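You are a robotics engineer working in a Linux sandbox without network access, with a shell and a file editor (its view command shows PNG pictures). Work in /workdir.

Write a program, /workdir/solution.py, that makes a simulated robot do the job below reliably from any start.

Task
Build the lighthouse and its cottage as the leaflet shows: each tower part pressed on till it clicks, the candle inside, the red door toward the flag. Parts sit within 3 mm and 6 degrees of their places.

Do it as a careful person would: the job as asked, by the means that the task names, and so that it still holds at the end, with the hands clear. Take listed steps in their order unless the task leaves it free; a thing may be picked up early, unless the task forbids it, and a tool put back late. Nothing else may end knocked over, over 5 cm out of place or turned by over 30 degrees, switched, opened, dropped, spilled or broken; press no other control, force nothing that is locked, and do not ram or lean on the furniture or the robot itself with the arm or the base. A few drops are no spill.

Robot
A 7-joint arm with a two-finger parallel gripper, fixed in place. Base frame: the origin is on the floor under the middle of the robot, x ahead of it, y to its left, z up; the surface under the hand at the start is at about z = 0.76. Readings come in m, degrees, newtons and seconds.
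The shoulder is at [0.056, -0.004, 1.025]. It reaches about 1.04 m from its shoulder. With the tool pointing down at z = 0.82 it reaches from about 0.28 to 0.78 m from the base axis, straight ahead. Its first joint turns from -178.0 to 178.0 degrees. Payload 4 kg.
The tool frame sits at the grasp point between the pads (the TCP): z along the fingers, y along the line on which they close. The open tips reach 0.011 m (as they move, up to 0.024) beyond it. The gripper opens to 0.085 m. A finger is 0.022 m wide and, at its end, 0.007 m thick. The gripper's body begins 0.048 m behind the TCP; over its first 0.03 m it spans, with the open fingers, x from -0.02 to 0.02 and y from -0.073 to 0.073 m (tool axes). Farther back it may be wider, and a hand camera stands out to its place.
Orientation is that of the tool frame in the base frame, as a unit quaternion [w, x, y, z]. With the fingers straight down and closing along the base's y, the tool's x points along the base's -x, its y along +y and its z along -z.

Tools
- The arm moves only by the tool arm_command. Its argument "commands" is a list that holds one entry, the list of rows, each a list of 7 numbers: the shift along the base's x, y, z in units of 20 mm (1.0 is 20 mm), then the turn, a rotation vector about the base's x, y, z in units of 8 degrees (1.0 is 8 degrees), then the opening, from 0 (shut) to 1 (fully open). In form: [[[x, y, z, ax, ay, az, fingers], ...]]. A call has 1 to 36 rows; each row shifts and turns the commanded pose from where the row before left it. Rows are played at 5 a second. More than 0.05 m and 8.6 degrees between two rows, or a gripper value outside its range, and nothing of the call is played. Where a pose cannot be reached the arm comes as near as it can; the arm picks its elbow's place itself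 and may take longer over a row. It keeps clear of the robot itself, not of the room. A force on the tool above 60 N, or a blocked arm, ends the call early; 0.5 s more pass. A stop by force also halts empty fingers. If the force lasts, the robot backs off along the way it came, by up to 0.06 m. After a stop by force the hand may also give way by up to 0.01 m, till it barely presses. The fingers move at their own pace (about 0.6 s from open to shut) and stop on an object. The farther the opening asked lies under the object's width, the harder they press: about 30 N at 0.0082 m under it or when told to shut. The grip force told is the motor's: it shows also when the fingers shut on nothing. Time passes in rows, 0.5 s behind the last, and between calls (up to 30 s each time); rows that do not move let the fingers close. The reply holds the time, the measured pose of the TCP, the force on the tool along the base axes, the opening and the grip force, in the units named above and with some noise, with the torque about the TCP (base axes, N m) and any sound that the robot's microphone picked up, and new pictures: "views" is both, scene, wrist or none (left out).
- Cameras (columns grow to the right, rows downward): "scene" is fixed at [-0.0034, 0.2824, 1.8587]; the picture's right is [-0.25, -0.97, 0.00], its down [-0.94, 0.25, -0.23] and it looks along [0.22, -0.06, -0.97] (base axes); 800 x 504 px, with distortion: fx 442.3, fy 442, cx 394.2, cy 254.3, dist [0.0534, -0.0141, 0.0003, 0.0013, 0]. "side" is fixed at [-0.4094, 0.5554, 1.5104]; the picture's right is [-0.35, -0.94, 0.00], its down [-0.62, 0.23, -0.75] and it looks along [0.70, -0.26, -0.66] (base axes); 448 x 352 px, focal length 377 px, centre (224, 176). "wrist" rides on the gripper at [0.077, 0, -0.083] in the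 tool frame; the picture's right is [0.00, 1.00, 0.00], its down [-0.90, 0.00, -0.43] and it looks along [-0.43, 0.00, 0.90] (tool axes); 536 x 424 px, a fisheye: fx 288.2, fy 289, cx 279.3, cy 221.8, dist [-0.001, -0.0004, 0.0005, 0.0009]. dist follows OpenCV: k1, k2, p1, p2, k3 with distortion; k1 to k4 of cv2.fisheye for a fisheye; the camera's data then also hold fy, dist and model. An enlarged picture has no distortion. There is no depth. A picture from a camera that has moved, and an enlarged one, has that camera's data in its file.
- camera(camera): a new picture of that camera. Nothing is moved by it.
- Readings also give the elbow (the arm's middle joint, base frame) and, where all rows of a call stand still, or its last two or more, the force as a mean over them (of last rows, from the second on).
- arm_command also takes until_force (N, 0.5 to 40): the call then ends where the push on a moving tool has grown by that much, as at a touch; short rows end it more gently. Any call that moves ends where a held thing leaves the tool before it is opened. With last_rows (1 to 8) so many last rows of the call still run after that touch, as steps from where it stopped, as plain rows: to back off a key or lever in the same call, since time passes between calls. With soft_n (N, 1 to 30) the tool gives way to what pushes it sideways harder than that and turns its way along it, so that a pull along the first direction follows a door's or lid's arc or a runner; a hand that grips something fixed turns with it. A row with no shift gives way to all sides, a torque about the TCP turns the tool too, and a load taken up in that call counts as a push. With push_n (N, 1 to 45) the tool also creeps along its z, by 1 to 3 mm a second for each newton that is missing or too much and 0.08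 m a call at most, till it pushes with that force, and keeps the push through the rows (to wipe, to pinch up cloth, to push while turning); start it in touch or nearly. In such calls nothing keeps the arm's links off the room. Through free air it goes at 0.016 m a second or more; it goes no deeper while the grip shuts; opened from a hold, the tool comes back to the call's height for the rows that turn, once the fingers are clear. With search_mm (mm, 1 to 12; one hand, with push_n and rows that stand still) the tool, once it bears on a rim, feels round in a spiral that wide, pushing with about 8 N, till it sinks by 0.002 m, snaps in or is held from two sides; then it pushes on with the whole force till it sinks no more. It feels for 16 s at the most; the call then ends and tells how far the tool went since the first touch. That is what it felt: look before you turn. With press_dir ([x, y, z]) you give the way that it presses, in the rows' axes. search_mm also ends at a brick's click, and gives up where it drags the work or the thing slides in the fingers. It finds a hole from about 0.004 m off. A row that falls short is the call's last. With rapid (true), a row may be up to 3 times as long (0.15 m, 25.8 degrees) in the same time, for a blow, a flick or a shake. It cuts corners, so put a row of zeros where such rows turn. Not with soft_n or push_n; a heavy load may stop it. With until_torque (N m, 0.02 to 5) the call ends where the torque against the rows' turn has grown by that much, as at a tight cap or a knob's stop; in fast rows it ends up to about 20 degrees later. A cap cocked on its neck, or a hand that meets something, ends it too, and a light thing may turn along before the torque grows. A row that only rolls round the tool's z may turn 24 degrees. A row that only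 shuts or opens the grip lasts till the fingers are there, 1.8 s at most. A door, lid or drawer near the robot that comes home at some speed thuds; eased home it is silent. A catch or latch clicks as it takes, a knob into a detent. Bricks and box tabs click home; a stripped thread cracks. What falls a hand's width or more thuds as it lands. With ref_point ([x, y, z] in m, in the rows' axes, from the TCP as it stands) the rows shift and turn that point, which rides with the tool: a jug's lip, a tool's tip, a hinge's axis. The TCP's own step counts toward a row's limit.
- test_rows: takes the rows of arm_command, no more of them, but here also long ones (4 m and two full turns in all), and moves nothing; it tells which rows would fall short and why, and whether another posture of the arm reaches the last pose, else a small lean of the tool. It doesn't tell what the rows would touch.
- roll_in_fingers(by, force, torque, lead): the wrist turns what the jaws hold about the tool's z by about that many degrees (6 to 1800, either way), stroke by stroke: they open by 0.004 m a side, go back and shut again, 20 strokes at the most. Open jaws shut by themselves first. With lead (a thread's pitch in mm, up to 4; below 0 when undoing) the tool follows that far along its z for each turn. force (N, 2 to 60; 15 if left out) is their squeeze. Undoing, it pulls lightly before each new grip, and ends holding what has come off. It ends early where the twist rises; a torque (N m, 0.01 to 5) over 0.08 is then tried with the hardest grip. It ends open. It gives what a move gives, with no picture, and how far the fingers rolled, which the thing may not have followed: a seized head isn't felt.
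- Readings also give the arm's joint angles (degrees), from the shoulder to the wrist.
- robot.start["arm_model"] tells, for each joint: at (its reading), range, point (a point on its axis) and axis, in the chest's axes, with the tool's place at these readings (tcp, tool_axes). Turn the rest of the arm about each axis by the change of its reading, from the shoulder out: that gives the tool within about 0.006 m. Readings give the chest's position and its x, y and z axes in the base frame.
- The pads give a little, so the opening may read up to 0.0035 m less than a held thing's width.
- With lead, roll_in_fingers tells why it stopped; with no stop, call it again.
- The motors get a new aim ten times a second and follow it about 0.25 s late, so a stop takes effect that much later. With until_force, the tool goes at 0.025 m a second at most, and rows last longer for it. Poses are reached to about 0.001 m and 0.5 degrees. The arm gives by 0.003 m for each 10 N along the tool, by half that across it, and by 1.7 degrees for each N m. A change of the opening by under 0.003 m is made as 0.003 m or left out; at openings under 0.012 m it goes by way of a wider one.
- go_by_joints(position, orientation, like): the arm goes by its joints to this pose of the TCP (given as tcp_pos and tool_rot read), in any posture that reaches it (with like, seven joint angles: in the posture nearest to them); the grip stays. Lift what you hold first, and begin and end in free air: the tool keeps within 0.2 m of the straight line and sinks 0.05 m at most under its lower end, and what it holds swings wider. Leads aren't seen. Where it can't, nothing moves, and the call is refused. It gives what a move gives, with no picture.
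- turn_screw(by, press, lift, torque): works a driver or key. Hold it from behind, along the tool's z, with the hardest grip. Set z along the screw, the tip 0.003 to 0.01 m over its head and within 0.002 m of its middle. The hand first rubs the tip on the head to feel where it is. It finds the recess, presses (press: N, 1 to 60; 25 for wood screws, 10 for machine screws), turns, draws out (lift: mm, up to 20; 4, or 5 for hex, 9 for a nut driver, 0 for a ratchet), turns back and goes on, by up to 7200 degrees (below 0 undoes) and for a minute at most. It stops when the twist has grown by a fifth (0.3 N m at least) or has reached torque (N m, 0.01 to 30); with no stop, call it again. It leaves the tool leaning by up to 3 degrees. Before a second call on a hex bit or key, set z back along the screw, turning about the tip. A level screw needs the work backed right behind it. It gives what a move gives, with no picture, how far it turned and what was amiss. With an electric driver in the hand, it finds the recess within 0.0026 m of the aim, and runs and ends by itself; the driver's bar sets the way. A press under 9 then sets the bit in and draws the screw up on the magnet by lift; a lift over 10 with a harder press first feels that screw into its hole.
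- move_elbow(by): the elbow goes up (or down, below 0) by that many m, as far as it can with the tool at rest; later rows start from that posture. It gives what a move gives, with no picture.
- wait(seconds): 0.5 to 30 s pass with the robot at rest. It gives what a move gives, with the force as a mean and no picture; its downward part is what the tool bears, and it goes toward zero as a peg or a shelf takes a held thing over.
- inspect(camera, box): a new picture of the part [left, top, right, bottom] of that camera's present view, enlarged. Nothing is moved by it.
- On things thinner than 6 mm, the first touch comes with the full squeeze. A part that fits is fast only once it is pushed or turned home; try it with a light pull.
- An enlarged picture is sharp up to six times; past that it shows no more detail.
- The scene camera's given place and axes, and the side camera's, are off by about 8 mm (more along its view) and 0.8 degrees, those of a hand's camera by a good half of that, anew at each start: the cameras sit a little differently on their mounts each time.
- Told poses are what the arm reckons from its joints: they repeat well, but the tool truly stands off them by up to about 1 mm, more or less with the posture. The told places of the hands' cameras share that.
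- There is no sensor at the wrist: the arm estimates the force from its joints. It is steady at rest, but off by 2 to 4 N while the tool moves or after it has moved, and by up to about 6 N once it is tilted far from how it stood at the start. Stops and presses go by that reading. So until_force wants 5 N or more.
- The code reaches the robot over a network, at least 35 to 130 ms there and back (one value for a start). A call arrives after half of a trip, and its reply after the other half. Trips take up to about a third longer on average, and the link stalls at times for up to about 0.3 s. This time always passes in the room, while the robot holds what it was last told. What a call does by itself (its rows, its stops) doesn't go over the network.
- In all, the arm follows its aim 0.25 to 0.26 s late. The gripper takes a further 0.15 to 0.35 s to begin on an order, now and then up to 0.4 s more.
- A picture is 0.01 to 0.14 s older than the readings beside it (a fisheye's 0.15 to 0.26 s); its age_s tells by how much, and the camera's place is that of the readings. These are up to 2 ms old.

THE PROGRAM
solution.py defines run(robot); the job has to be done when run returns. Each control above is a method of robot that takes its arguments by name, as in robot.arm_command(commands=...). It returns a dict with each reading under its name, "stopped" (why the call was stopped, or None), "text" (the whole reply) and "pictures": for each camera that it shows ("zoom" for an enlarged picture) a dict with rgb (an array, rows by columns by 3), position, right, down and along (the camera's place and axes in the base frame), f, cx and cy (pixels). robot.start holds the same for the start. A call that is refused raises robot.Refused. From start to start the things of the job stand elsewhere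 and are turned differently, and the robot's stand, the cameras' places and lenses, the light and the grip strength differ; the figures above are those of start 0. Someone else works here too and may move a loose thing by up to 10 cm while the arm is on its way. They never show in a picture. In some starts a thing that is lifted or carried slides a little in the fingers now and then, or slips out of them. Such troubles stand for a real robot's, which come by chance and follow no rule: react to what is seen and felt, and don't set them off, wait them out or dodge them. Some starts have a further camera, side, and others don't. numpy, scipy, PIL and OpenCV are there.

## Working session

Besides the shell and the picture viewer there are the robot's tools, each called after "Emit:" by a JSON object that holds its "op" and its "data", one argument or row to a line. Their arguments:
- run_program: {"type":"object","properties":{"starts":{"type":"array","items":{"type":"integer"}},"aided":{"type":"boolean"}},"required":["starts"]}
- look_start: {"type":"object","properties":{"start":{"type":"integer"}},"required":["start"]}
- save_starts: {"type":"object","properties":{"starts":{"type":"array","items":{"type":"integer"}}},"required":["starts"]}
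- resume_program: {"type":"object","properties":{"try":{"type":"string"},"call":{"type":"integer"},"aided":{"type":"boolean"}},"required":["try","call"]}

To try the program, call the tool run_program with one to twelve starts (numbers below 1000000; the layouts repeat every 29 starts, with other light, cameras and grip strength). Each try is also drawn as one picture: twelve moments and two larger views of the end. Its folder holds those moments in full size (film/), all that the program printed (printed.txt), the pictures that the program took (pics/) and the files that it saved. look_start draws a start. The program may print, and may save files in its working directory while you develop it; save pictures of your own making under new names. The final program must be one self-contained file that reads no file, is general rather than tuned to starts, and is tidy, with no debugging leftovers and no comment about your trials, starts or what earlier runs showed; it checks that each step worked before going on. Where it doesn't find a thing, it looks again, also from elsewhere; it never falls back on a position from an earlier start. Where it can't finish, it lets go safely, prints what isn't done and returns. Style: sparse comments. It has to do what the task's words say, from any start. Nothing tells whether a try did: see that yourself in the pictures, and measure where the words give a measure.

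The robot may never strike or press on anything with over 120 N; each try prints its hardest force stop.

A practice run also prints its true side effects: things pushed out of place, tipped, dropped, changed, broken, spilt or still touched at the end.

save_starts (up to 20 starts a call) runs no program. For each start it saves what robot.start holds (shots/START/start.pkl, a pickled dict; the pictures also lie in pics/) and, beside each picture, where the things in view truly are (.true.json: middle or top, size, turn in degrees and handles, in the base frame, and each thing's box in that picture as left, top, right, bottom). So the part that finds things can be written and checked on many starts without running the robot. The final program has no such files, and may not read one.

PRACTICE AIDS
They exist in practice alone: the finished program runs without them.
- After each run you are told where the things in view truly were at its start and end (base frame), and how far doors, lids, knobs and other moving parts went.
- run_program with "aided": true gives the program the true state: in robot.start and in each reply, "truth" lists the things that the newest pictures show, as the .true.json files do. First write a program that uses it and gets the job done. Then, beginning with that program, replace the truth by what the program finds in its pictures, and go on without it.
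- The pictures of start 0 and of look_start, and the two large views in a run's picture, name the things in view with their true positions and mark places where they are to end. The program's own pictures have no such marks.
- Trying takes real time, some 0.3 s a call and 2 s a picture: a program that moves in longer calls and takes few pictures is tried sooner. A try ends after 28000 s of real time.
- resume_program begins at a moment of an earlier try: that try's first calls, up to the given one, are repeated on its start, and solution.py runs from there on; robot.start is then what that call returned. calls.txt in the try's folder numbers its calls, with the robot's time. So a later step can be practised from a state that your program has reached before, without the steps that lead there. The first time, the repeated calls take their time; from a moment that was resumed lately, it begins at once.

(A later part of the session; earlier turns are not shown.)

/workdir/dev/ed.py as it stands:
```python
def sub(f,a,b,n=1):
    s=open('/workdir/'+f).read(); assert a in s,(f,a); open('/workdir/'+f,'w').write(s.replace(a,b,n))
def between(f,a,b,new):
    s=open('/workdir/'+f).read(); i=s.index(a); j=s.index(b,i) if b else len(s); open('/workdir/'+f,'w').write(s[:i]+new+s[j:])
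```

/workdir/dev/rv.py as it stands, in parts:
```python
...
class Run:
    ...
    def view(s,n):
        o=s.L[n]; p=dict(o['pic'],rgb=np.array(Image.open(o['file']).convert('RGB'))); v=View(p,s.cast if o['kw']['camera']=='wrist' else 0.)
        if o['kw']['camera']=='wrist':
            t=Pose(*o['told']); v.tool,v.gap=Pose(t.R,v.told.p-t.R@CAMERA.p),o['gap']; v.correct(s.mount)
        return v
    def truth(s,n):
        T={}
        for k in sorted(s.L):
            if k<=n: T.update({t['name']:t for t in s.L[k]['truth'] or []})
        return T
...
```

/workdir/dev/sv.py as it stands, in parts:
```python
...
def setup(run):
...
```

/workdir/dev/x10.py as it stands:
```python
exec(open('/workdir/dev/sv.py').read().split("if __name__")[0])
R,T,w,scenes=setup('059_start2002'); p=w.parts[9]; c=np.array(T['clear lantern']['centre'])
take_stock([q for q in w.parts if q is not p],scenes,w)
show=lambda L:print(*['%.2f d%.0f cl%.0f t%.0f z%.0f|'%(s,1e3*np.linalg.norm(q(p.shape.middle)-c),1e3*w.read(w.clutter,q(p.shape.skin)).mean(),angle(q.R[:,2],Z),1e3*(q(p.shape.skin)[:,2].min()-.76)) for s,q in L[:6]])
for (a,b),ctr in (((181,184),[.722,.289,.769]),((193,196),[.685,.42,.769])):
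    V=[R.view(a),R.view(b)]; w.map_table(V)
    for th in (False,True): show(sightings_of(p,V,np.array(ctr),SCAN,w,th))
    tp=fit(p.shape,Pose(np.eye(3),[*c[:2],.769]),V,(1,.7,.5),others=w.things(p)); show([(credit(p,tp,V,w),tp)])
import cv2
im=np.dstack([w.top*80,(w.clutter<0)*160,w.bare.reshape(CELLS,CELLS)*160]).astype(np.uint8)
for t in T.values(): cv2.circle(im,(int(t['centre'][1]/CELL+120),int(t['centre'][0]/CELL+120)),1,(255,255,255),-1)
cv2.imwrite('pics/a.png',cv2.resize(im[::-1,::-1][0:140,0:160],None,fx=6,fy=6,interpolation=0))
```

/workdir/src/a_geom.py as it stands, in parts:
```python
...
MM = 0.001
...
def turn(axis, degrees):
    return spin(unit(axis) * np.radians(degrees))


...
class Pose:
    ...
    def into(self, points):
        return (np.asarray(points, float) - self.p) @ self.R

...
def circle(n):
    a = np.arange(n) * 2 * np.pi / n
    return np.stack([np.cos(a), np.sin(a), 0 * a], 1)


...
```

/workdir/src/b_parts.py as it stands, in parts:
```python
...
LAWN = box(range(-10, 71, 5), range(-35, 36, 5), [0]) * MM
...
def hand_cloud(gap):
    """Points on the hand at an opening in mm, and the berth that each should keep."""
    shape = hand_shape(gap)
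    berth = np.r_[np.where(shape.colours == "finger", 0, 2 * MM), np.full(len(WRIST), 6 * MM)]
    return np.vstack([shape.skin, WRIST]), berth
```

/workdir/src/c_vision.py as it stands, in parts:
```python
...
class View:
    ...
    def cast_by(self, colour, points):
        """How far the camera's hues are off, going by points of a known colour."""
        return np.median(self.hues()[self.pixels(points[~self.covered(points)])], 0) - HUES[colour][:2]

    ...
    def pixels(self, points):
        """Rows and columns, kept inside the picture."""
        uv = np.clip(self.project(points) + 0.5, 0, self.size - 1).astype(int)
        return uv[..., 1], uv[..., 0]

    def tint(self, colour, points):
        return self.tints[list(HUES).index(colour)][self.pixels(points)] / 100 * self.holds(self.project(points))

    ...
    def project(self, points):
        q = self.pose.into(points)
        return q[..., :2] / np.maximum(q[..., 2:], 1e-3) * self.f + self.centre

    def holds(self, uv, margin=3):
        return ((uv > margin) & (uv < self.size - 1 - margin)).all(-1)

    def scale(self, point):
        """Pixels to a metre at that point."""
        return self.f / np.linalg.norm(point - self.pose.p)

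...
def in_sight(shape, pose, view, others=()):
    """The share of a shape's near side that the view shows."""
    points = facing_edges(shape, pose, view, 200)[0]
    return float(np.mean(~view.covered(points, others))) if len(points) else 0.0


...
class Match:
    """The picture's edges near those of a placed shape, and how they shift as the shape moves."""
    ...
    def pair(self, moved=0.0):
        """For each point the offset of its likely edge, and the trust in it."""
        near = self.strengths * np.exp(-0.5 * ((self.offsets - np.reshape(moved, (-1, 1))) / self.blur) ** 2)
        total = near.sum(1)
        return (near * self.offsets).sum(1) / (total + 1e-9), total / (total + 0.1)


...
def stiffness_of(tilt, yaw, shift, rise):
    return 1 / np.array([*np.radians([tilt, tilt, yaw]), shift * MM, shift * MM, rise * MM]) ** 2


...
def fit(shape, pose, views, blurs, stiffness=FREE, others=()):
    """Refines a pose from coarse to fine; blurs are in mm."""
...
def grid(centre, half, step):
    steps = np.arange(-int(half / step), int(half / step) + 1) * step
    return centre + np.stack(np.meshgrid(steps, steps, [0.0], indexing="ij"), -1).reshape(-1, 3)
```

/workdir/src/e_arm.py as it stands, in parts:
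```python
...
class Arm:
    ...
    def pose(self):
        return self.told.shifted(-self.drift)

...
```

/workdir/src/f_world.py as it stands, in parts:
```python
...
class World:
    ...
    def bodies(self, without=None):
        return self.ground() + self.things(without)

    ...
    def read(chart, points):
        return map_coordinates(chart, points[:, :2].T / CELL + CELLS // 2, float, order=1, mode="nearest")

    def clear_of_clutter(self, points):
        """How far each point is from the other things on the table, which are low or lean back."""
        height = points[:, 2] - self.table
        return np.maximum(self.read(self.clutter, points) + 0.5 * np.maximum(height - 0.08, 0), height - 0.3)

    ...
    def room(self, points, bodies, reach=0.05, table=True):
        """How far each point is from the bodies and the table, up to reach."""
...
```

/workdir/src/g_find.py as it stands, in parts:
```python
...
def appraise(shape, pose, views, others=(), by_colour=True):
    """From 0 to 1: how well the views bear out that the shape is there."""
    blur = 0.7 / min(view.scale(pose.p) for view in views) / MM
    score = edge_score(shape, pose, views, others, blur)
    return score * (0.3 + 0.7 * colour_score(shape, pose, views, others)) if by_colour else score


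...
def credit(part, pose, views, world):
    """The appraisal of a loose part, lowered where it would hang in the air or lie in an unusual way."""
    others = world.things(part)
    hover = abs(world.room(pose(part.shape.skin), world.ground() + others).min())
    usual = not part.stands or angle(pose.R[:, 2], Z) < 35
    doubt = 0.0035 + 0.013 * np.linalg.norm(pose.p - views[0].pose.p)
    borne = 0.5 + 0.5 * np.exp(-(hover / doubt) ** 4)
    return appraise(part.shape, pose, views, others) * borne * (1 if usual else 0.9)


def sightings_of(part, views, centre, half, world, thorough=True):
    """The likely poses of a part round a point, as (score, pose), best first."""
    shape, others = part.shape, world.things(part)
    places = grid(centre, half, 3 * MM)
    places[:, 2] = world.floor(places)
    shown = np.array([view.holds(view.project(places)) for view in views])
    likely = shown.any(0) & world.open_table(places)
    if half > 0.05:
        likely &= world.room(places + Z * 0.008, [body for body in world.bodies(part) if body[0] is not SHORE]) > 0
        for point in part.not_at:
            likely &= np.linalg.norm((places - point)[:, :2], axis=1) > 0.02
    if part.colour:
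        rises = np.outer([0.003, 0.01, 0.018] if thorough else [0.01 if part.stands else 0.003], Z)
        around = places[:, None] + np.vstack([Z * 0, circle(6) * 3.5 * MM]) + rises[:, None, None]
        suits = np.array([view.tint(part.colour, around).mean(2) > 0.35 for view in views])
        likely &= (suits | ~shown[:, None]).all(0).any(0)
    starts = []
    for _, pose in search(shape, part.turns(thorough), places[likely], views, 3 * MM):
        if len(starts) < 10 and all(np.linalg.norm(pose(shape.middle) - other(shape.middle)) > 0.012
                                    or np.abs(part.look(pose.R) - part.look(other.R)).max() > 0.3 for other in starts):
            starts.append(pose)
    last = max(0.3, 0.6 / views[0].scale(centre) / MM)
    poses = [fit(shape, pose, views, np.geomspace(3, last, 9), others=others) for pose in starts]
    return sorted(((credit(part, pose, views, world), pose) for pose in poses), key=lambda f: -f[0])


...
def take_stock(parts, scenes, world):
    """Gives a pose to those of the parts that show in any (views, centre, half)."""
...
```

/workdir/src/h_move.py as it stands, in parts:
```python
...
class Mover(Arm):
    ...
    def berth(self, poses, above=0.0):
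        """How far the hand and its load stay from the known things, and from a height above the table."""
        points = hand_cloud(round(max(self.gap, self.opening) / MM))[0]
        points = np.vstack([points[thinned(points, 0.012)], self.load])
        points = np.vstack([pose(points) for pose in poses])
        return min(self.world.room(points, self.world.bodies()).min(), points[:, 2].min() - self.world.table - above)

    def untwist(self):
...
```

View /workdir/pics/a.png

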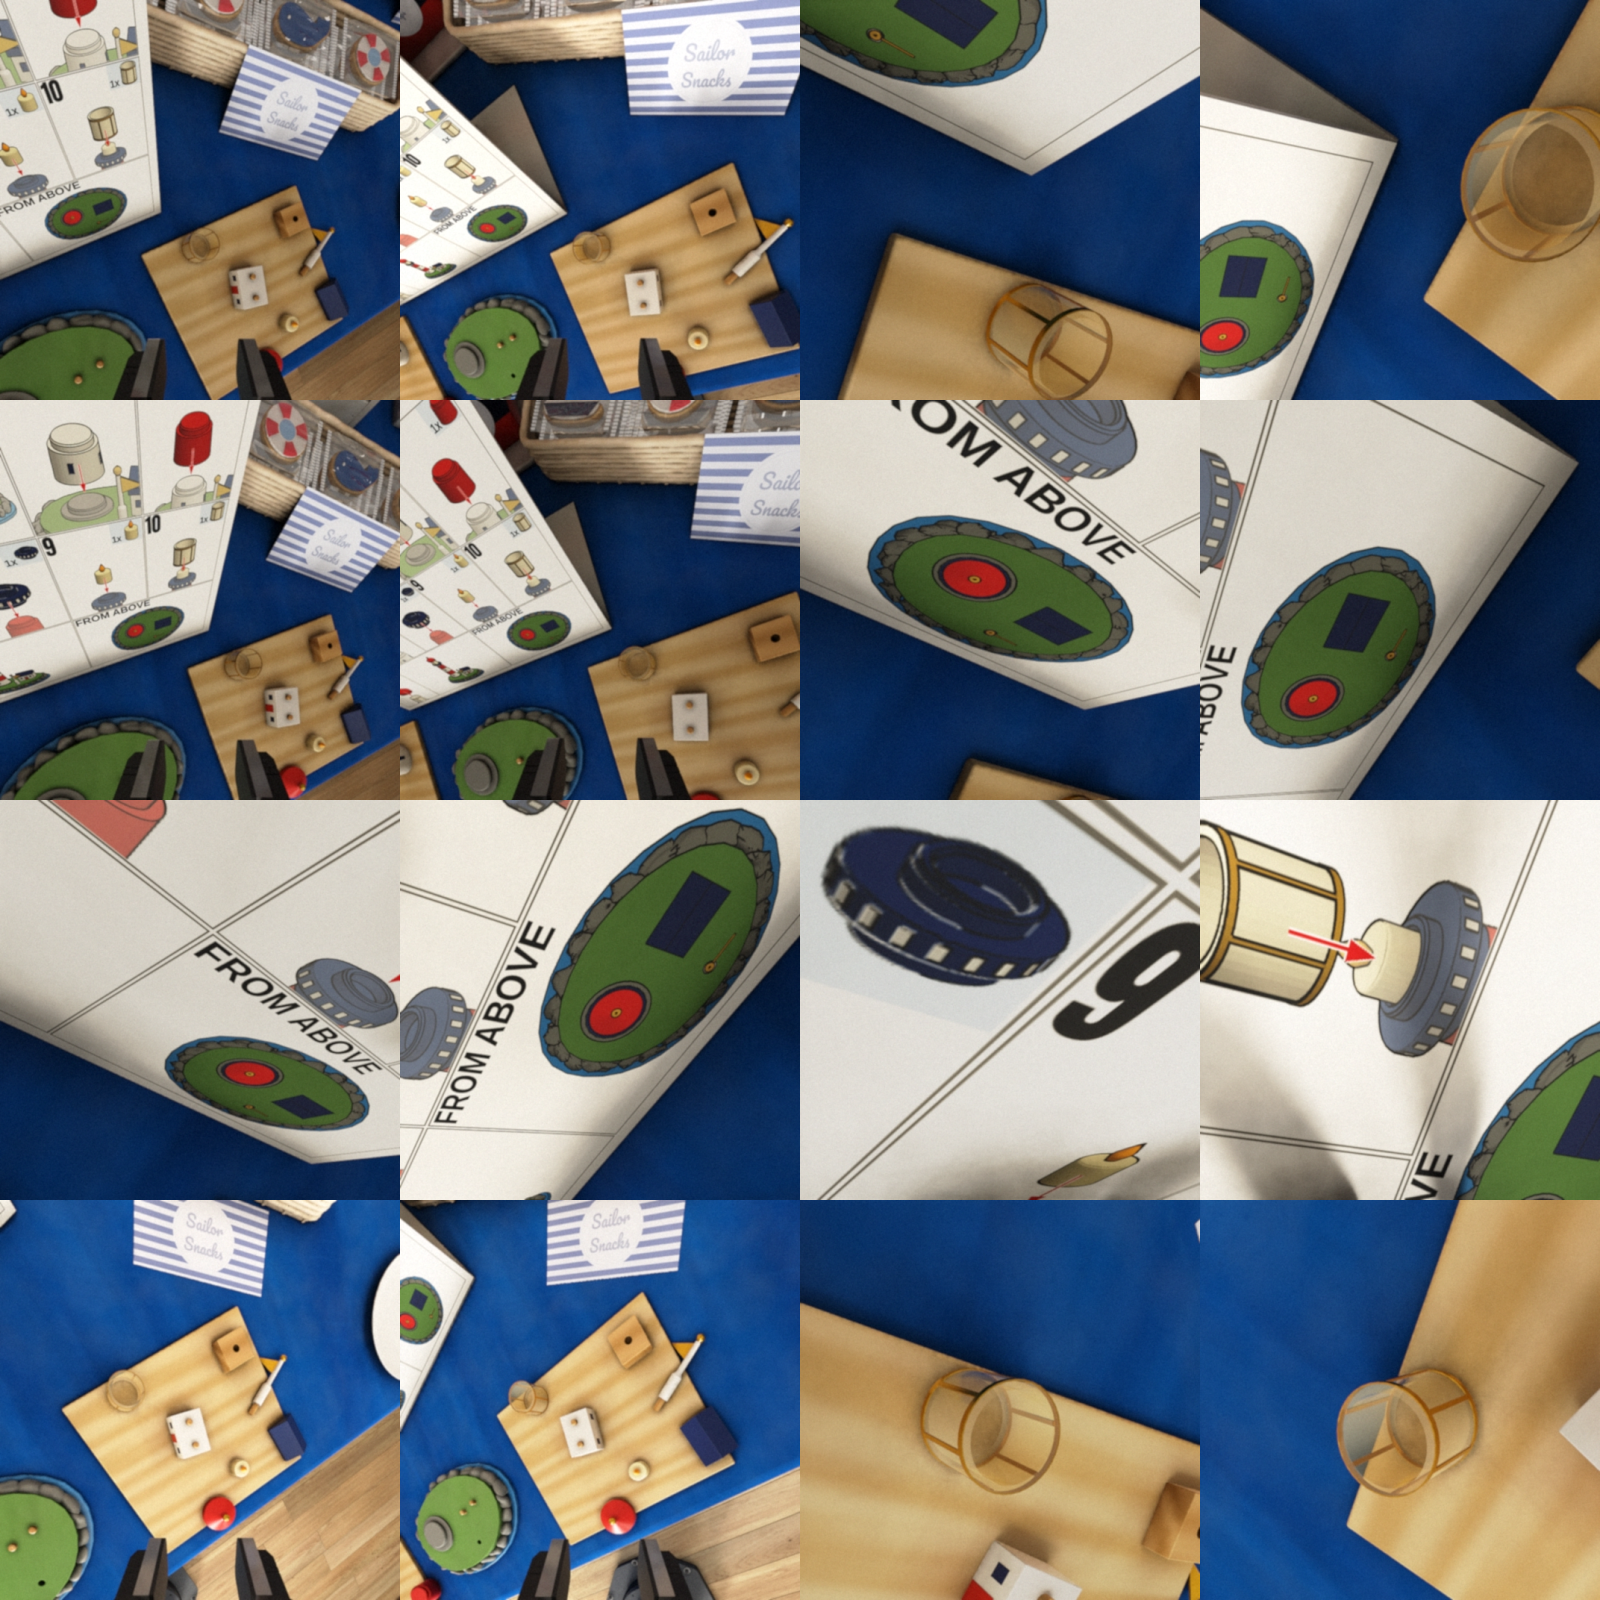

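```bash
cd /workdir && sed -n 160,198p src/b_parts.py; cat > dev/x14.py <<'E'
exec(open('/workdir/dev/sv.py').read().split("if __name__")[0])
from multiprocessing import Pool
def leaflet_room(t,P):
    q=Pose(turn(Z,t['yaw']),[*t['centre'][:2],.76]).into(P)
    return np.max([np.abs(q[:,0])-.21,(np.abs(q[:,1])-.0965*(1-q[:,2]/.265))*.94,q[:,2]-.265],0).min()
def one(run):
    try:
        R,T,w,sc=setup(run); out=[]; lf=[t for n in sorted(R.L) for t in R.L[n]['truth'] or [] if 'leaflet' in t['name']][0]
        for n,o in sorted(R.L.items()):
            if o['kw']['camera']!='wrist': continue
            P=Pose(*o['told'])(hand_cloud(round(o['gap']*1e3))[0])
            who=[k for k in o['who'] if k in('gauge','find_island','survey','scan','confirm','face','reach_for','line_up','check_spot','check_island','turn_flag','restage')]
            out.append((run,n,who[-1] if who else '?',w.clear_of_clutter(P).min()*1e3,leaflet_room(lf,P)*1e3))
        return out
    except Exception as e: return []
runs=[d.split('/')[-2] for d in sorted(glob.glob('/workdir/runs/0[456][0-9]*/log.pkl'))]
with Pool(2) as p: L=sum(p.map(one,runs),[])
print(len({l[0] for l in L}),len(L))
for who in sorted({l[2] for l in L}):
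    A=np.array([l[3:] for l in L if l[2]==who]); print(who,len(A),'map',np.percentile(A[:,0],[0,1,5,50]),'true',np.percentile(A[:,1],[0,1,5,50]),'n<25',(A[:,0]<25).sum())
for l in sorted(L,key=lambda l:l[4])[:14]: print(l[:3],'%.0f %.0f'%l[3:])
E
time python3 dev/x14.py; python3 dev/sv.py 060_start2154 lantern
```

```text
    """How far the finger tips stand beyond the TCP at this opening."""
    return np.sqrt(0.0575 ** 2 - (gap / 2 - 0.0055) ** 2) - 0.033


@functools.lru_cache(maxsize=None)
def hand_shape(gap):
    half, tip = gap / 2, tip_reach(gap * MM) / MM
    shape = Shape(1.3)
    for side in ([1, 1, 1], [1, -1, 1]):
        shape.block(box([-11, 11], [half, half + 7], [tip - 38, tip]) * side, "finger", False)
        shape.block(box([-7.5, 7.5], [half + 7, half + 13.5], [tip - 45, tip - 6]) * side, "finger", False)
    shape.step = 2.5 * MM
    for side in ([1, 1, 1], [1, -1, 1]):
        knee = box([-13.5, 13.5], [half + 1.5, half + 14], [tip - 39, tip - 48])
        shape.block(np.vstack([knee, box([-19.5, 19.5], [7, 19], [-78])]) * side, "link", False)
        elbow = box([-11, 11], [half + 12, half + 32], [tip - 46, tip - 58])
        shape.block(np.vstack([elbow, box([-11, 11], [35, 59 + gap / 9], [-82 - gap / 9])]) * side, "link", False)
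    return shape.block([*box([-16, 16], [-18, 18], [-48]), *box([-31, 31], [-37, 37], [-82])], "link", False)


def hand(gap):
    return hand_shape(round(gap / MM))


def wrist_points():
    shape = Shape(4).lathe([(38, -350), (38, -82)])
    shape.block([*box([54, 84], [-13, 13], [-117, -83]), *box([30, 40], [-6, 6], [-120])])
    return shape.block(box([30, 67], [-42, 42], [-162, -128])).block(box([-51, -30], [-15, 15], [-119, -79])).skin


WRIST = wrist_points()


@functools.lru_cache(maxsize=None)
def hand_cloud(gap):
    """Points on the hand at an opening in mm, and the berth that each should keep."""
    shape = hand_shape(gap)
    berth = np.r_[np.where(shape.colours == "finger", 0, 2 * MM), np.full(len(WRIST), 6 * MM)]
    return np.vstack([shape.skin, WRIST]), berth
71 7398
? 117 map [176.  187.8 209.3 304.1] true [192.5 203.9 214.7 280. ] n<25 0
check_island 2 map [333.6 333.6 333.6 333.6] true [307.3 307.3 307.3 307.3] n<25 0
check_spot 20 map [  0.5   0.6   1.1 151. ] true [ 12.1  14.5  24.  142.4] n<25 2
confirm 3347 map [-106.    25.3  108.6  243.2] true [-57.4  47.4 124.7 239.6] n<25 33
face 87 map [112.  112.2 124.4 236. ] true [112.8 113.  139.  243.7] n<25 0
find_island 142 map [259.1 262.3 269.  323.8] true [227.3 231.  240.7 294.2] n<25 0
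gauge 284 map [110.9 115.5 132.1 183. ] true [119.5 123.6 140.7 190.5] n<25 0
line_up 1555 map [ 53.9  66.4  89.6 181.7] true [ 66.8  81.6 103.7 181.8] n<25 0
reach_for 808 map [ -8.9  19.3  41.6 145.4] true [  6.6  33.6  58.8 164.9] n<25 13
restage 132 map [  0.5  29.4  46.4 151.4] true [ 24.7  33.7  65.2 155.1] n<25 1
scan 418 map [ 96.  156.  200.9 300.2] true [ 89.2 143.8 193.4 290.9] n<25 0
survey 321 map [191.2 201.9 215.9 306.6] true [176.1 188.2 201.  284.7] n<25 0
turn_flag 165 map [113.9 114.2 126.4 189.2] true [125.8 127.9 136.  198.5] n<25 0
('060_start2002', 111, 'confirm') -79 -57
('060_start2002', 108, 'confirm') -106 -57
('053_start2080', 95, 'reach_for') -1 7
('060_start2002', 63, 'check_spot') 1 12
('058_start2080', 77, 'reach_for') 4 14
('042_start762', 80, 'reach_for') -9 15
('058_start2080', 108, 'reach_for') -3 19
('058_start2080', 43, 'reach_for') 15 20
('059_start2080', 49, 'reach_for') 16 21
('042_start761', 796, 'confirm') 13 23
('042_start761', 623, 'confirm') 13 23
('043_start790', 745, 'confirm') 13 24
('059_start2054', 87, 'check_spot') 1 25
('059_start2054', 88, 'restage') 1 25
060_start2154 {'name': 'clear lantern', 'centre': [0.533, 0.314, 0.788], 'size': [0.042, 0.042, 0.038], 'yaw': 36.0, 'tilt': 0, 'foot_top_z': [0.769, 0.807]} open [ True] [177.8]
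False 0.25 d626 cl-16 t23 | 0.22 d686 cl-9 t23 | 0.21 d624 cl-14 t22 | 0.20 d470 cl-10 t12 | 0.19 d342 cl168 t24 |
False 0.27 d7 cl176 t2 | 0.21 d246 cl134 t21 | 0.20 d254 cl157 t20 | 0.18 d234 cl157 t25 | 0.18 d253 cl159 t19 |
True 0.25 d551 cl303 t90 | 0.23 d483 cl-17 t88 | 0.22 d397 cl114 t92 | 0.21 d449 cl59 t88 | 0.20 d391 cl153 t92 |
True 0.29 d114 cl157 t89 | 0.29 d114 cl152 t89 | 0.27 d112 cl165 t88 | 0.24 d116 cl177 t87 | 0.24 d115 cl147 t91 |
real	0m44.391s
user	1m19.662s
sys	0m3.322s
```

```bash
cd /workdir && cat > /tmp/e.py <<'E'
import sys; sys.path.insert(0,'/workdir/dev')
from ed import *
sub('src/h_move.py','''        """How far the hand and its load stay from the known things, and from a height above the table."""
        points = hand_cloud(round(max(self.gap, self.opening) / MM))[0]
''','''        """How far the hand and its load stay from all things, and from a height above the table."""
        world, points = self.world, hand_cloud(round(max(self.gap, self.opening) / MM))[0]
''')
sub('src/h_move.py','''        return min(self.world.room(points, self.world.bodies()).min(), points[:, 2].min() - self.world.table - above)
''','''        return np.min([world.room(points, world.bodies()), world.clear_of_clutter(points),
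                       points[:, 2] - world.table - above])
''')
E
python3 /tmp/e.py; cat > dev/x15.py <<'E'
exec(open('/workdir/dev/sv.py').read().split("if __name__")[0])
from multiprocessing import Pool
def one(run):
    try:
        R,T,w,scenes=setup(run); p=w.parts[9]; t=T['clear lantern']; c=np.array(t['centre'])
        take_stock([q for q in w.parts if q is not p],scenes,w)
        return run,[(q.pose.R,q.pose.p) if q.pose else None for q in w.parts]
    except Exception as e: return None
runs={d.split('start')[1]:d.split('/')[-1] for d in sorted(glob.glob('/workdir/runs/0[3456][0-9]_*')) if glob.glob(d+'/log.pkl') and d.split('/')[-1]>'034'}
runs=sorted(runs.values())[::-1][:70]
with Pool(2) as p: L=[l for l in p.map(one,runs) if l]
pickle.dump(dict(L),open('dev/others.pkl','wb')); print(len(L))
E
time timeout 560 python3 dev/x15.py
```

```text
real	9m20.020s
user	0m0.693s
sys	0m0.089s
```

```bash
cd /workdir && pkill -f x15.py; cat > dev/x16.py <<'E'
exec(open('/workdir/dev/sv.py').read().split("if __name__")[0])
import os
from multiprocessing import Pool
def one(run):
    try:
        R,T,w,scenes=setup(run); p=w.parts[9]; t=T['clear lantern']; c=np.array(t['centre'])
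        sc=min(scenes,key=lambda s:np.linalg.norm(s[1]-c)); V=sc[0]
        s,q=sightings_of(p,V,c,.012,w,False)[0]
        L=np.median([np.median(cv2.cvtColor(v.rgb,cv2.COLOR_RGB2Lab)[...,0][v.pixels(c+grid(0*Z,.03,.005))]) for v in V])/2.55
        return run,s,np.linalg.norm(q(p.shape.middle)-c)*1e3,L,np.mean([v.noise for v in V]),np.mean([v.scale(c) for v in V])/1e3,t['tilt'],[in_sight(p.shape,q,v) for v in V]
    except Exception as e: return None
runs={d.split('start')[1]:d.split('/')[-1] for d in sorted(glob.glob('/workdir/runs/0[3456][0-9]_*')) if glob.glob(d+'/log.pkl') and d.split('/')[-1]>'034'}
runs=sorted(runs.values())[::-1][:80]
with Pool(2) as p: L=[l for l in p.map(one,runs) if l]
print(len(L))
for l in sorted(L,key=lambda l:l[1])[:16]+sorted(L,key=lambda l:l[1])[16::8]: print(l[0],'%.2f d%.0f L%.0f noise %.2f px/mm %.2f tilt %d'%l[1:-1],np.round(l[-1],1))
E
export OMP_NUM_THREADS=1 OPENBLAS_NUM_THREADS=1; time timeout 400 python3 dev/x16.py
```

```text
79
060_start2154 0.28 d9 L65 noise 0.53 px/mm 0.95 tilt 0 [1. 1.]
043_start762 0.33 d2 L53 noise 0.81 px/mm 0.95 tilt 0 [1. 1.]
060_start2002 0.35 d5 L67 noise 0.73 px/mm 0.93 tilt 0 [1. 1.]
042_start769 0.37 d7 L71 noise 0.71 px/mm 0.93 tilt 0 [1. 1.]
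035_start66 0.38 d3 L57 noise 0.50 px/mm 0.95 tilt 0 [1. 1.]
041_start725 0.38 d5 L65 noise 0.54 px/mm 0.93 tilt 0 [1. 1.]
043_start790 0.39 d6 L58 noise 0.59 px/mm 0.94 tilt 0 [1. 1.]
041_start735 0.39 d2 L54 noise 0.75 px/mm 0.95 tilt 0 [1. 1.]
041_start738 0.39 d2 L52 noise 0.68 px/mm 0.92 tilt 0 [1. 1.]
034_start39 0.40 d1 L65 noise 0.69 px/mm 0.91 tilt 0 [1. 1.]
035_start73 0.40 d6 L78 noise 0.62 px/mm 0.95 tilt 0 [1. 1.]
041_start744 0.41 d3 L46 noise 0.70 px/mm 0.90 tilt 19 [1. 1.]
042_start777 0.41 d4 L66 noise 0.73 px/mm 0.94 tilt 0 [1. 1.]
060_start1104 0.41 d4 L46 noise 0.56 px/mm 0.90 tilt 0 [1. 1.]
034_start16 0.42 d2 L45 noise 0.84 px/mm 0.88 tilt 25 [1. 1.]
042_start774 0.42 d5 L58 noise 0.53 px/mm 0.92 tilt 0 [1. 1.]
034_start68 0.43 d4 L62 noise 0.64 px/mm 0.93 tilt 0 [1. 1.]
041_start728 0.45 d2 L39 noise 0.55 px/mm 0.86 tilt 15 [1. 1.]
039_start600 0.47 d4 L57 noise 0.53 px/mm 0.92 tilt 0 [1. 1.]
043_start784 0.48 d5 L71 noise 0.56 px/mm 0.93 tilt 0 [1. 1.]
053_start2066 0.49 d3 L81 noise 0.86 px/mm 0.92 tilt 0 [1. 1.]
035_start63 0.51 d3 L57 noise 0.77 px/mm 0.92 tilt 0 [1. 1.]
053_start2073 0.52 d2 L58 noise 0.58 px/mm 0.93 tilt 0 [1. 1.]
034_start64 0.55 d2 L42 noise 0.56 px/mm 0.90 tilt 23 [1. 1.]
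real	0m52.110s
user	1m34.254s
sys	0m4.158s
```

```bash
cd /workdir && cat > dev/x17.py <<'E'
exec(open('/workdir/dev/rv.py').read())
from multiprocessing import Pool
def one(run):
    out=[]
    try: R=Run(run)
    except Exception: return out
    last=None; k=0
    for n,o in sorted(R.L.items()):
        t=[t for t in o['truth'] or [] if t['name']=='clear lantern']
        if not t or o['kw']['camera']!='wrist' or 'views_of' not in o['who'] or 'confirm' in o['who']: continue
        t=t[0]; c=np.array(t['centre'])
        if c[2]>.83: continue
        key=(tuple(np.round(c,2))); k=k+1 if key==last else 0; last=key
        if k>3: continue
        if not np.any(R.cast):
            i=R.truth(20)['rocky island']; I=Pose(turn(Z,i['yaw']),[*i['centre'][:2],.79])
            R.cast=np.median([R.view(m).cast_by('grass',I(LAWN)) for m in sorted(R.L)[:12] if 'gauge' in R.L[m]['who']],0)
        v=R.view(n); p=np.array([*c[:2],.766 if c[2]<.8 else .79])
        if not v.holds(v.project(p),20): continue
        out.append((run,n,c[2],t['tilt'],*[sum(v.tint(h,p+circle(8)*r) for h in('wood','cloth','grass')).mean() for r in(.025,.035)]))
    return out
runs=[d.split('/')[-2] for d in sorted(glob.glob('/workdir/runs/0[3456]*/log.pkl'))]
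with Pool(2) as p: L=sum(p.map(one,runs),[])
print(len(L))
for l in sorted(L,key=lambda l:l[5])[:10]: print(l[:2],np.round(l[2:],2).tolist())
E
time timeout 400 python3 dev/x17.py
```

```text
255
('042_start750', 58) [0.79, 24.0, 0.49, 0.37]
('053_start2066', 29) [0.79, 0.0, 0.8, 0.41]
('043_start788', 593) [0.81, 0.0, 0.52, 0.46]
('042_start750', 20) [0.79, 23.0, 0.42, 0.48]
('043_start756', 592) [0.78, 90.0, 0.28, 0.49]
('053_start2028', 28) [0.79, 0.0, 0.7, 0.57]
('053_start2091', 28) [0.78, 15.0, 0.44, 0.57]
('034_start71', 23) [0.79, 0.0, 0.96, 0.57]
('039_start593', 23) [0.79, 0.0, 0.95, 0.58]
('041_start738', 23) [0.79, 0.0, 0.91, 0.59]
real	0m15.957s
user	0m25.960s
sys	0m3.680s
```

```bash
cd /workdir && cat > /tmp/e.py <<'E'
import sys; sys.path.insert(0,'/workdir/dev')
from ed import *
sub('src/g_find.py','''        likely &= (suits | ~shown[:, None]).all(0).any(0)
''','''        likely &= (suits | ~shown[:, None]).all(0).any(0)
    else:
        around = places[:, None] + circle(8) * 0.035
        bare = [sum(view.tint(hue, around) for hue in ("cloth", "wood", "grass")).mean(1) > 0.3 for view in views]
        likely &= (bare | ~shown).all(0)
''')
sub('src/g_find.py','''borne * (1 if usual else 0.9)''','''borne * (1 if usual else 0.9 if part.handled else 0.8)''')
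E
python3 /tmp/e.py; export OMP_NUM_THREADS=1; python3 dev/x10.py; python3 dev/sv.py 060_start2154 lantern 060_start2002 lantern 043_start762 lantern 042_start769 lantern 042_start750 lantern; awk 'length>120' src/*.py
```

```text
0.31 d260 cl312 t38 z5| 0.26 d264 cl317 t25 z9| 0.25 d3 cl71 t3 z10| 0.22 d268 cl322 t3 z11| 0.22 d122 cl-19 t2 z4| 0.17 d245 cl299 t12 z2|
0.21 d174 cl-18 t90 z-1| 0.21 d69 cl19 t87 z-1| 0.20 d94 cl19 t90 z-1| 0.19 d135 cl-19 t86 z-2| 0.17 d131 cl-21 t21 z12| 0.15 d138 cl-22 t88 z10|
0.24 d2 cl72 t3 z10|
0.31 d5 cl69 t8 z7| 0.27 d4 cl69 t2 z9| 0.25 d197 cl-11 t17 z-4| 0.22 d157 cl-22 t7 z-3| 0.19 d423 cl-14 t15 z-9| 0.18 d423 cl-14 t15 z-9|
0.29 d290 cl-24 t96 z-2| 0.27 d289 cl10 t85 z-2| 0.24 d60 cl23 t97 z6| 0.24 d124 cl-15 t101 z-3| 0.24 d84 cl20 t88 z5| 0.22 d279 cl-19 t93 z-1|
0.27 d2 cl74 t4 z6|
060_start2154 {'name': 'clear lantern', 'centre': [0.533, 0.314, 0.788], 'size': [0.042, 0.042, 0.038], 'yaw': 36.0, 'tilt': 0, 'foot_top_z': [0.769, 0.807]} open [ True] [177.8]
False 0.25 d626 cl-16 t23 | 0.22 d686 cl-9 t23 | 0.21 d624 cl-14 t22 | 0.20 d470 cl-10 t12 | 0.17 d680 cl-5 t12 |
False 0.27 d7 cl176 t2 | 0.21 d246 cl134 t21 | 0.20 d254 cl157 t20 | 0.18 d234 cl157 t25 | 0.18 d253 cl159 t19 |
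True 0.23 d556 cl305 t90 | 0.21 d483 cl-17 t88 | 0.20 d397 cl114 t92 | 0.19 d394 cl136 t92 | 0.18 d391 cl153 t92 |
True 0.26 d114 cl157 t89 | 0.25 d115 cl147 t89 | 0.25 d112 cl158 t87 | 0.24 d112 cl165 t88 | 0.22 d116 cl177 t87 |
060_start2002 {'name': 'clear lantern', 'centre': [0.717, 0.287, 0.788], 'size': [0.042, 0.042, 0.038], 'yaw': 13.0, 'tilt': 0, 'foot_top_z': [0.769, 0.807]} open [ True] [72.5]
False 0.35 d4 cl72 t11 | 0.35 d5 cl71 t6 | 0.35 d4 cl71 t6 | 0.35 d5 cl71 t7 | 0.23 d14 cl60 t32 |
False 0.20 d346 cl150 t35 | 0.19 d433 cl-11 t14 | 0.19 d659 cl-9 t23 | 0.18 d587 cl-17 t19 | 0.12 d477 cl236 t22 |
True 0.35 d5 cl71 t6 | 0.22 d257 cl318 t97 | 0.20 d191 cl105 t99 | 0.19 d237 cl298 t97 | 0.19 d117 cl132 t92 |
True 0.21 d403 cl204 t87 | 0.19 d439 cl-19 t89 | 0.18 d456 cl84 t89 | 0.18 d457 cl54 t90 | 0.16 d418 cl107 t90 |
043_start762 {'name': 'clear lantern', 'centre': [0.533, 0.314, 0.788], 'size': [0.042, 0.042, 0.038], 'yaw': 36.0, 'tilt': 0, 'foot_top_z': [0.769, 0.807]} open [ True] [177.8]
False 0.23 d685 cl-8 t24 | 0.23 d625 cl-16 t23 | 0.19 d685 cl-8 t8 | 0.19 d621 cl-12 t20 | 0.17 d468 cl-10 t10 |
False 0.33 d1 cl178 t0 | 0.28 d9 cl181 t12 | 0.22 d234 cl156 t26 | 0.22 d260 cl156 t22 | 0.18 d249 cl132 t22 |
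True 0.20 d442 cl82 t88 | 0.19 d482 cl-18 t87 | 0.19 d393 cl138 t91 | 0.19 d397 cl116 t91 | 0.18 d394 cl160 t89 |
True 0.33 d1 cl178 t0 | 0.24 d113 cl160 t90 | 0.24 d115 cl146 t91 | 0.19 d112 cl164 t93 | 0.18 d118 cl176 t92 |
042_start769 {'name': 'clear lantern', 'centre': [0.624, 0.296, 0.788], 'size': [0.042, 0.042, 0.038], 'yaw': -150.0, 'tilt': 0, 'foot_top_z': [0.769, 0.807]} open [ True] [171.7]
False 0.33 d2 cl172 t5 | 0.26 d2 cl172 t19 | 0.23 d214 cl168 t24 | 0.20 d209 cl170 t20 | 0.18 d212 cl186 t9 |
False 0.25 d663 cl-10 t26 | 0.22 d604 cl-16 t20 | 0.21 d602 cl-14 t19 | 0.19 d447 cl-13 t5 | 0.17 d447 cl-10 t14 |
True 0.33 d2 cl172 t5 | 0.22 d65 cl177 t93 | 0.20 d228 cl-16 t88 | 0.17 d65 cl177 t88 | 0.15 d192 cl150 t90 |
True 0.20 d645 cl262 t91 | 0.19 d457 cl-18 t87 | 0.18 d489 cl16 t93 | 0.18 d304 cl89 t89 | 0.16 d665 cl244 t91 |
042_start750 {'name': 'clear lantern', 'centre': [0.446, 0.279, 0.786], 'size': [0.042, 0.042, 0.038], 'yaw': 32.0, 'tilt': 23, 'foot_top_z': [0.758, 0.813]} open [ True] [208.9]
False 0.23 d408 cl-13 t3 | 0.22 d606 cl-5 t26 | 0.21 d615 cl-8 t24 | 0.19 d597 cl230 t15 | 0.18 d569 cl-17 t21 |
False 0.46 d1 cl208 t29 | 0.36 d7 cl211 t18 | 0.24 d14 cl201 t19 | 0.22 d370 cl-13 t19 | 0.17 d227 cl-14 t15 |
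True 0.23 d476 cl320 t97 | 0.22 d389 cl302 t96 | 0.22 d408 cl-11 t91 | 0.21 d510 cl318 t97 | 0.18 d406 cl301 t82 |
True 0.46 d1 cl208 t29 | 0.36 d7 cl211 t18 | 0.18 d80 cl130 t91 | 0.15 d13 cl207 t83 | 0.14 d276 cl127 t83 |
```

```bash
cd /workdir && sed -n 95,200p src/a_geom.py; cat > dev/x18.py <<'E'
exec(open('/workdir/dev/sv.py').read().split("if __name__")[0])
tiles=[]
for run in ('060_start2154','043_start762','060_start2002','042_start769','053_start2073'):
    R,T,w,scenes=setup(run); p=w.parts[9]; c=np.array(T['clear lantern']['centre'])
    V=min(scenes,key=lambda s:np.linalg.norm(s[1]-c))[0]
    q=fit(p.shape,Pose(np.eye(3),[*c[:2],.769]),V,(1.5,1,.7,.6),stiffness_of(1,1,3,1))
    col=[]
    for v in V:
        u=v.project(c).astype(int); k=4; im=cv2.resize(v.rgb[u[1]-38:u[1]+38,u[0]-38:u[0]+38],None,fx=k,fy=k,interpolation=cv2.INTER_CUBIC); im2=im.copy()
        m=Match(p.shape,q,v,.75*MM); tr=m.pair()[1]
        for uv,t in zip(v.project(m.points),tr): cv2.circle(im2,tuple(((uv-u+38.5)*k).astype(int)),1,(int(255*(1-t)),int(255*t),255*0),-1)
        col+=[im,im2]
    tiles.append(np.vstack(col)); print(run,appraise(p.shape,q,V),V[0].size)
Image.fromarray(np.hstack(tiles)).save('pics/a.png')
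E
python3 dev/x18.py
```

```text
    def distance(self, points):
        x, y, z = (points - self.at).T
        side = (np.hypot(x, y) - self.r0 - self.slope * (np.clip(z, self.z0, self.z1) - self.z0))
        side = side / np.hypot(1, self.slope)
        ends = np.maximum(self.z0 - z, z - self.z1)
        return np.where((side > 0) & (ends > 0), np.hypot(side, ends), np.maximum(side, ends))

    def hides(self, points, eye, slack):
        p, d = points - self.at, eye - points
        dz = np.where(np.abs(d[:, 2]) < 1e-9, 1e-9, d[:, 2])
        trim = min(slack, (self.z1 - self.z0) / 4)
        a, b = (self.z0 + trim - p[:, 2]) / dz, (self.z1 - trim - p[:, 2]) / dz
        first, last = np.maximum(np.minimum(a, b), 0), np.minimum(np.maximum(a, b), 1)
        r, dr = self.r0 - slack + self.slope * (p[:, 2] - self.z0), self.slope * dz
        A = d[:, 0] ** 2 + d[:, 1] ** 2 - dr ** 2
        B = p[:, 0] * d[:, 0] + p[:, 1] * d[:, 1] - r * dr
        C = p[:, 0] ** 2 + p[:, 1] ** 2 - r ** 2
        t = np.stack([first, last, np.clip(-B / np.maximum(A, 1e-12), first, last)])
        return (first < last) & ((A * t + 2 * B) * t + C < 0).any(0)

    def outline(self, eye):
        """The two lines along which the side turns away from the eye."""
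        e = eye - self.at
        cosine = (self.r0 + self.slope * (e[2] - self.z0)) / max(np.hypot(e[0], e[1]), 1e-9)
        if abs(cosine) > 0.97:
            return []
        r1 = self.r0 + self.slope * (self.z1 - self.z0)
        sides = np.arctan2(e[1], e[0]) + np.array([-1, 1]) * np.arccos(cosine)
        outs = [np.array([np.cos(a), np.sin(a), 0]) for a in sides]
        return [(self.at + o * self.r0 + Z * self.z0, self.at + o * r1 + Z * self.z1) for o in outs]


class Block:
    """A convex solid with flat faces."""

    def __init__(self, corners):
        self.corners = np.array(corners, float)
        self.hull = ConvexHull(self.corners)
        planes = np.unique(self.hull.equations.round(7), axis=0)
        self.normals, self.offsets = planes[:, :3], planes[:, 3]

    def distance(self, points):
        return (points @ self.normals.T + self.offsets).max(1)

    def hides(self, points, eye, slack):
        out = points @ self.normals.T + self.offsets + slack
        rate = (eye - points) @ self.normals.T
        t = -out / np.where(np.abs(rate) < 1e-12, 1e-12, rate)
        return np.where(rate < 0, t, 0).max(1).clip(0) < np.where(rate >= 0, t, 1).min(1).clip(None, 1)

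    def creases(self):
        hull = self.hull
        for i, (face, near) in enumerate(zip(hull.simplices, hull.neighbors)):
            for k, j in enumerate(near):
                if j > i and hull.equations[i, :3] @ hull.equations[j, :3] < 0.99:
                    yield self.corners[np.delete(face, k)]


def box(xs, ys, zs):
    return np.array(list(itertools.product(xs, ys, zs)), float)


def along(a, b, step):
    n = max(1, int(np.linalg.norm(b - a) / step))
    return a + np.outer((np.arange(n) + 0.5) / n, b - a), np.tile(unit(b - a), (n, 1))


def fill(triangle, step):
    n = int(max(np.linalg.norm(triangle - np.roll(triangle, 1, 0), axis=1)) / step) + 1
    return np.array([(i, j, n - i - j) for i in range(n + 1) for j in range(n + 1 - i)]) / n @ triangle


def thinned(points, size):
    return np.unique(np.round(points / size), axis=0, return_index=True)[1]


def circle(n):
    a = np.arange(n) * 2 * np.pi / n
    return np.stack([np.cos(a), np.sin(a), 0 * a], 1)


class Shape:
    """Solids, edges and coloured surface points of a thing. It is described in mm and kept in m."""

    def __init__(self, step=1.5, clear=False):
        self.step, self.clear = step * MM, clear
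        self.solids = []
        self.points, self.tangents = np.zeros((0, 3)), np.zeros((0, 3))
        self.skin, self.colours = np.zeros((0, 3)), np.zeros(0, str)

    def _edge(self, points, tangents):
        self.points, self.tangents = np.vstack([self.points, points]), np.vstack([self.tangents, tangents])

    def cover(self, points, colour):
        self.skin = np.vstack([self.skin, points])
        self.colours = np.append(self.colours, [colour] * len(points))
        return self

    def ring(self, r, z, at=(0, 0)):
        out = circle(max(12, int(2 * np.pi * r * MM / self.step)))
        self._edge((out * r + [*at, z]) * MM, np.cross(Z, out))
        return self

    def lathe(self, profile, colour="", at=(0, 0), rings=None):
        """A turned body; profile holds (radius, height) from below, rings the places with a sharp edge."""
        for i in range(len(profile)) if rings is None else rings:
060_start2154 0.3004951946629703 [536 536]
043_start762 0.3326414904278313 [536 536]
060_start2002 0.3565900761826372 [536 536]
042_start769 0.3496756321376408 [536 536]
053_start2073 0.518117921237259 [536 536]
```

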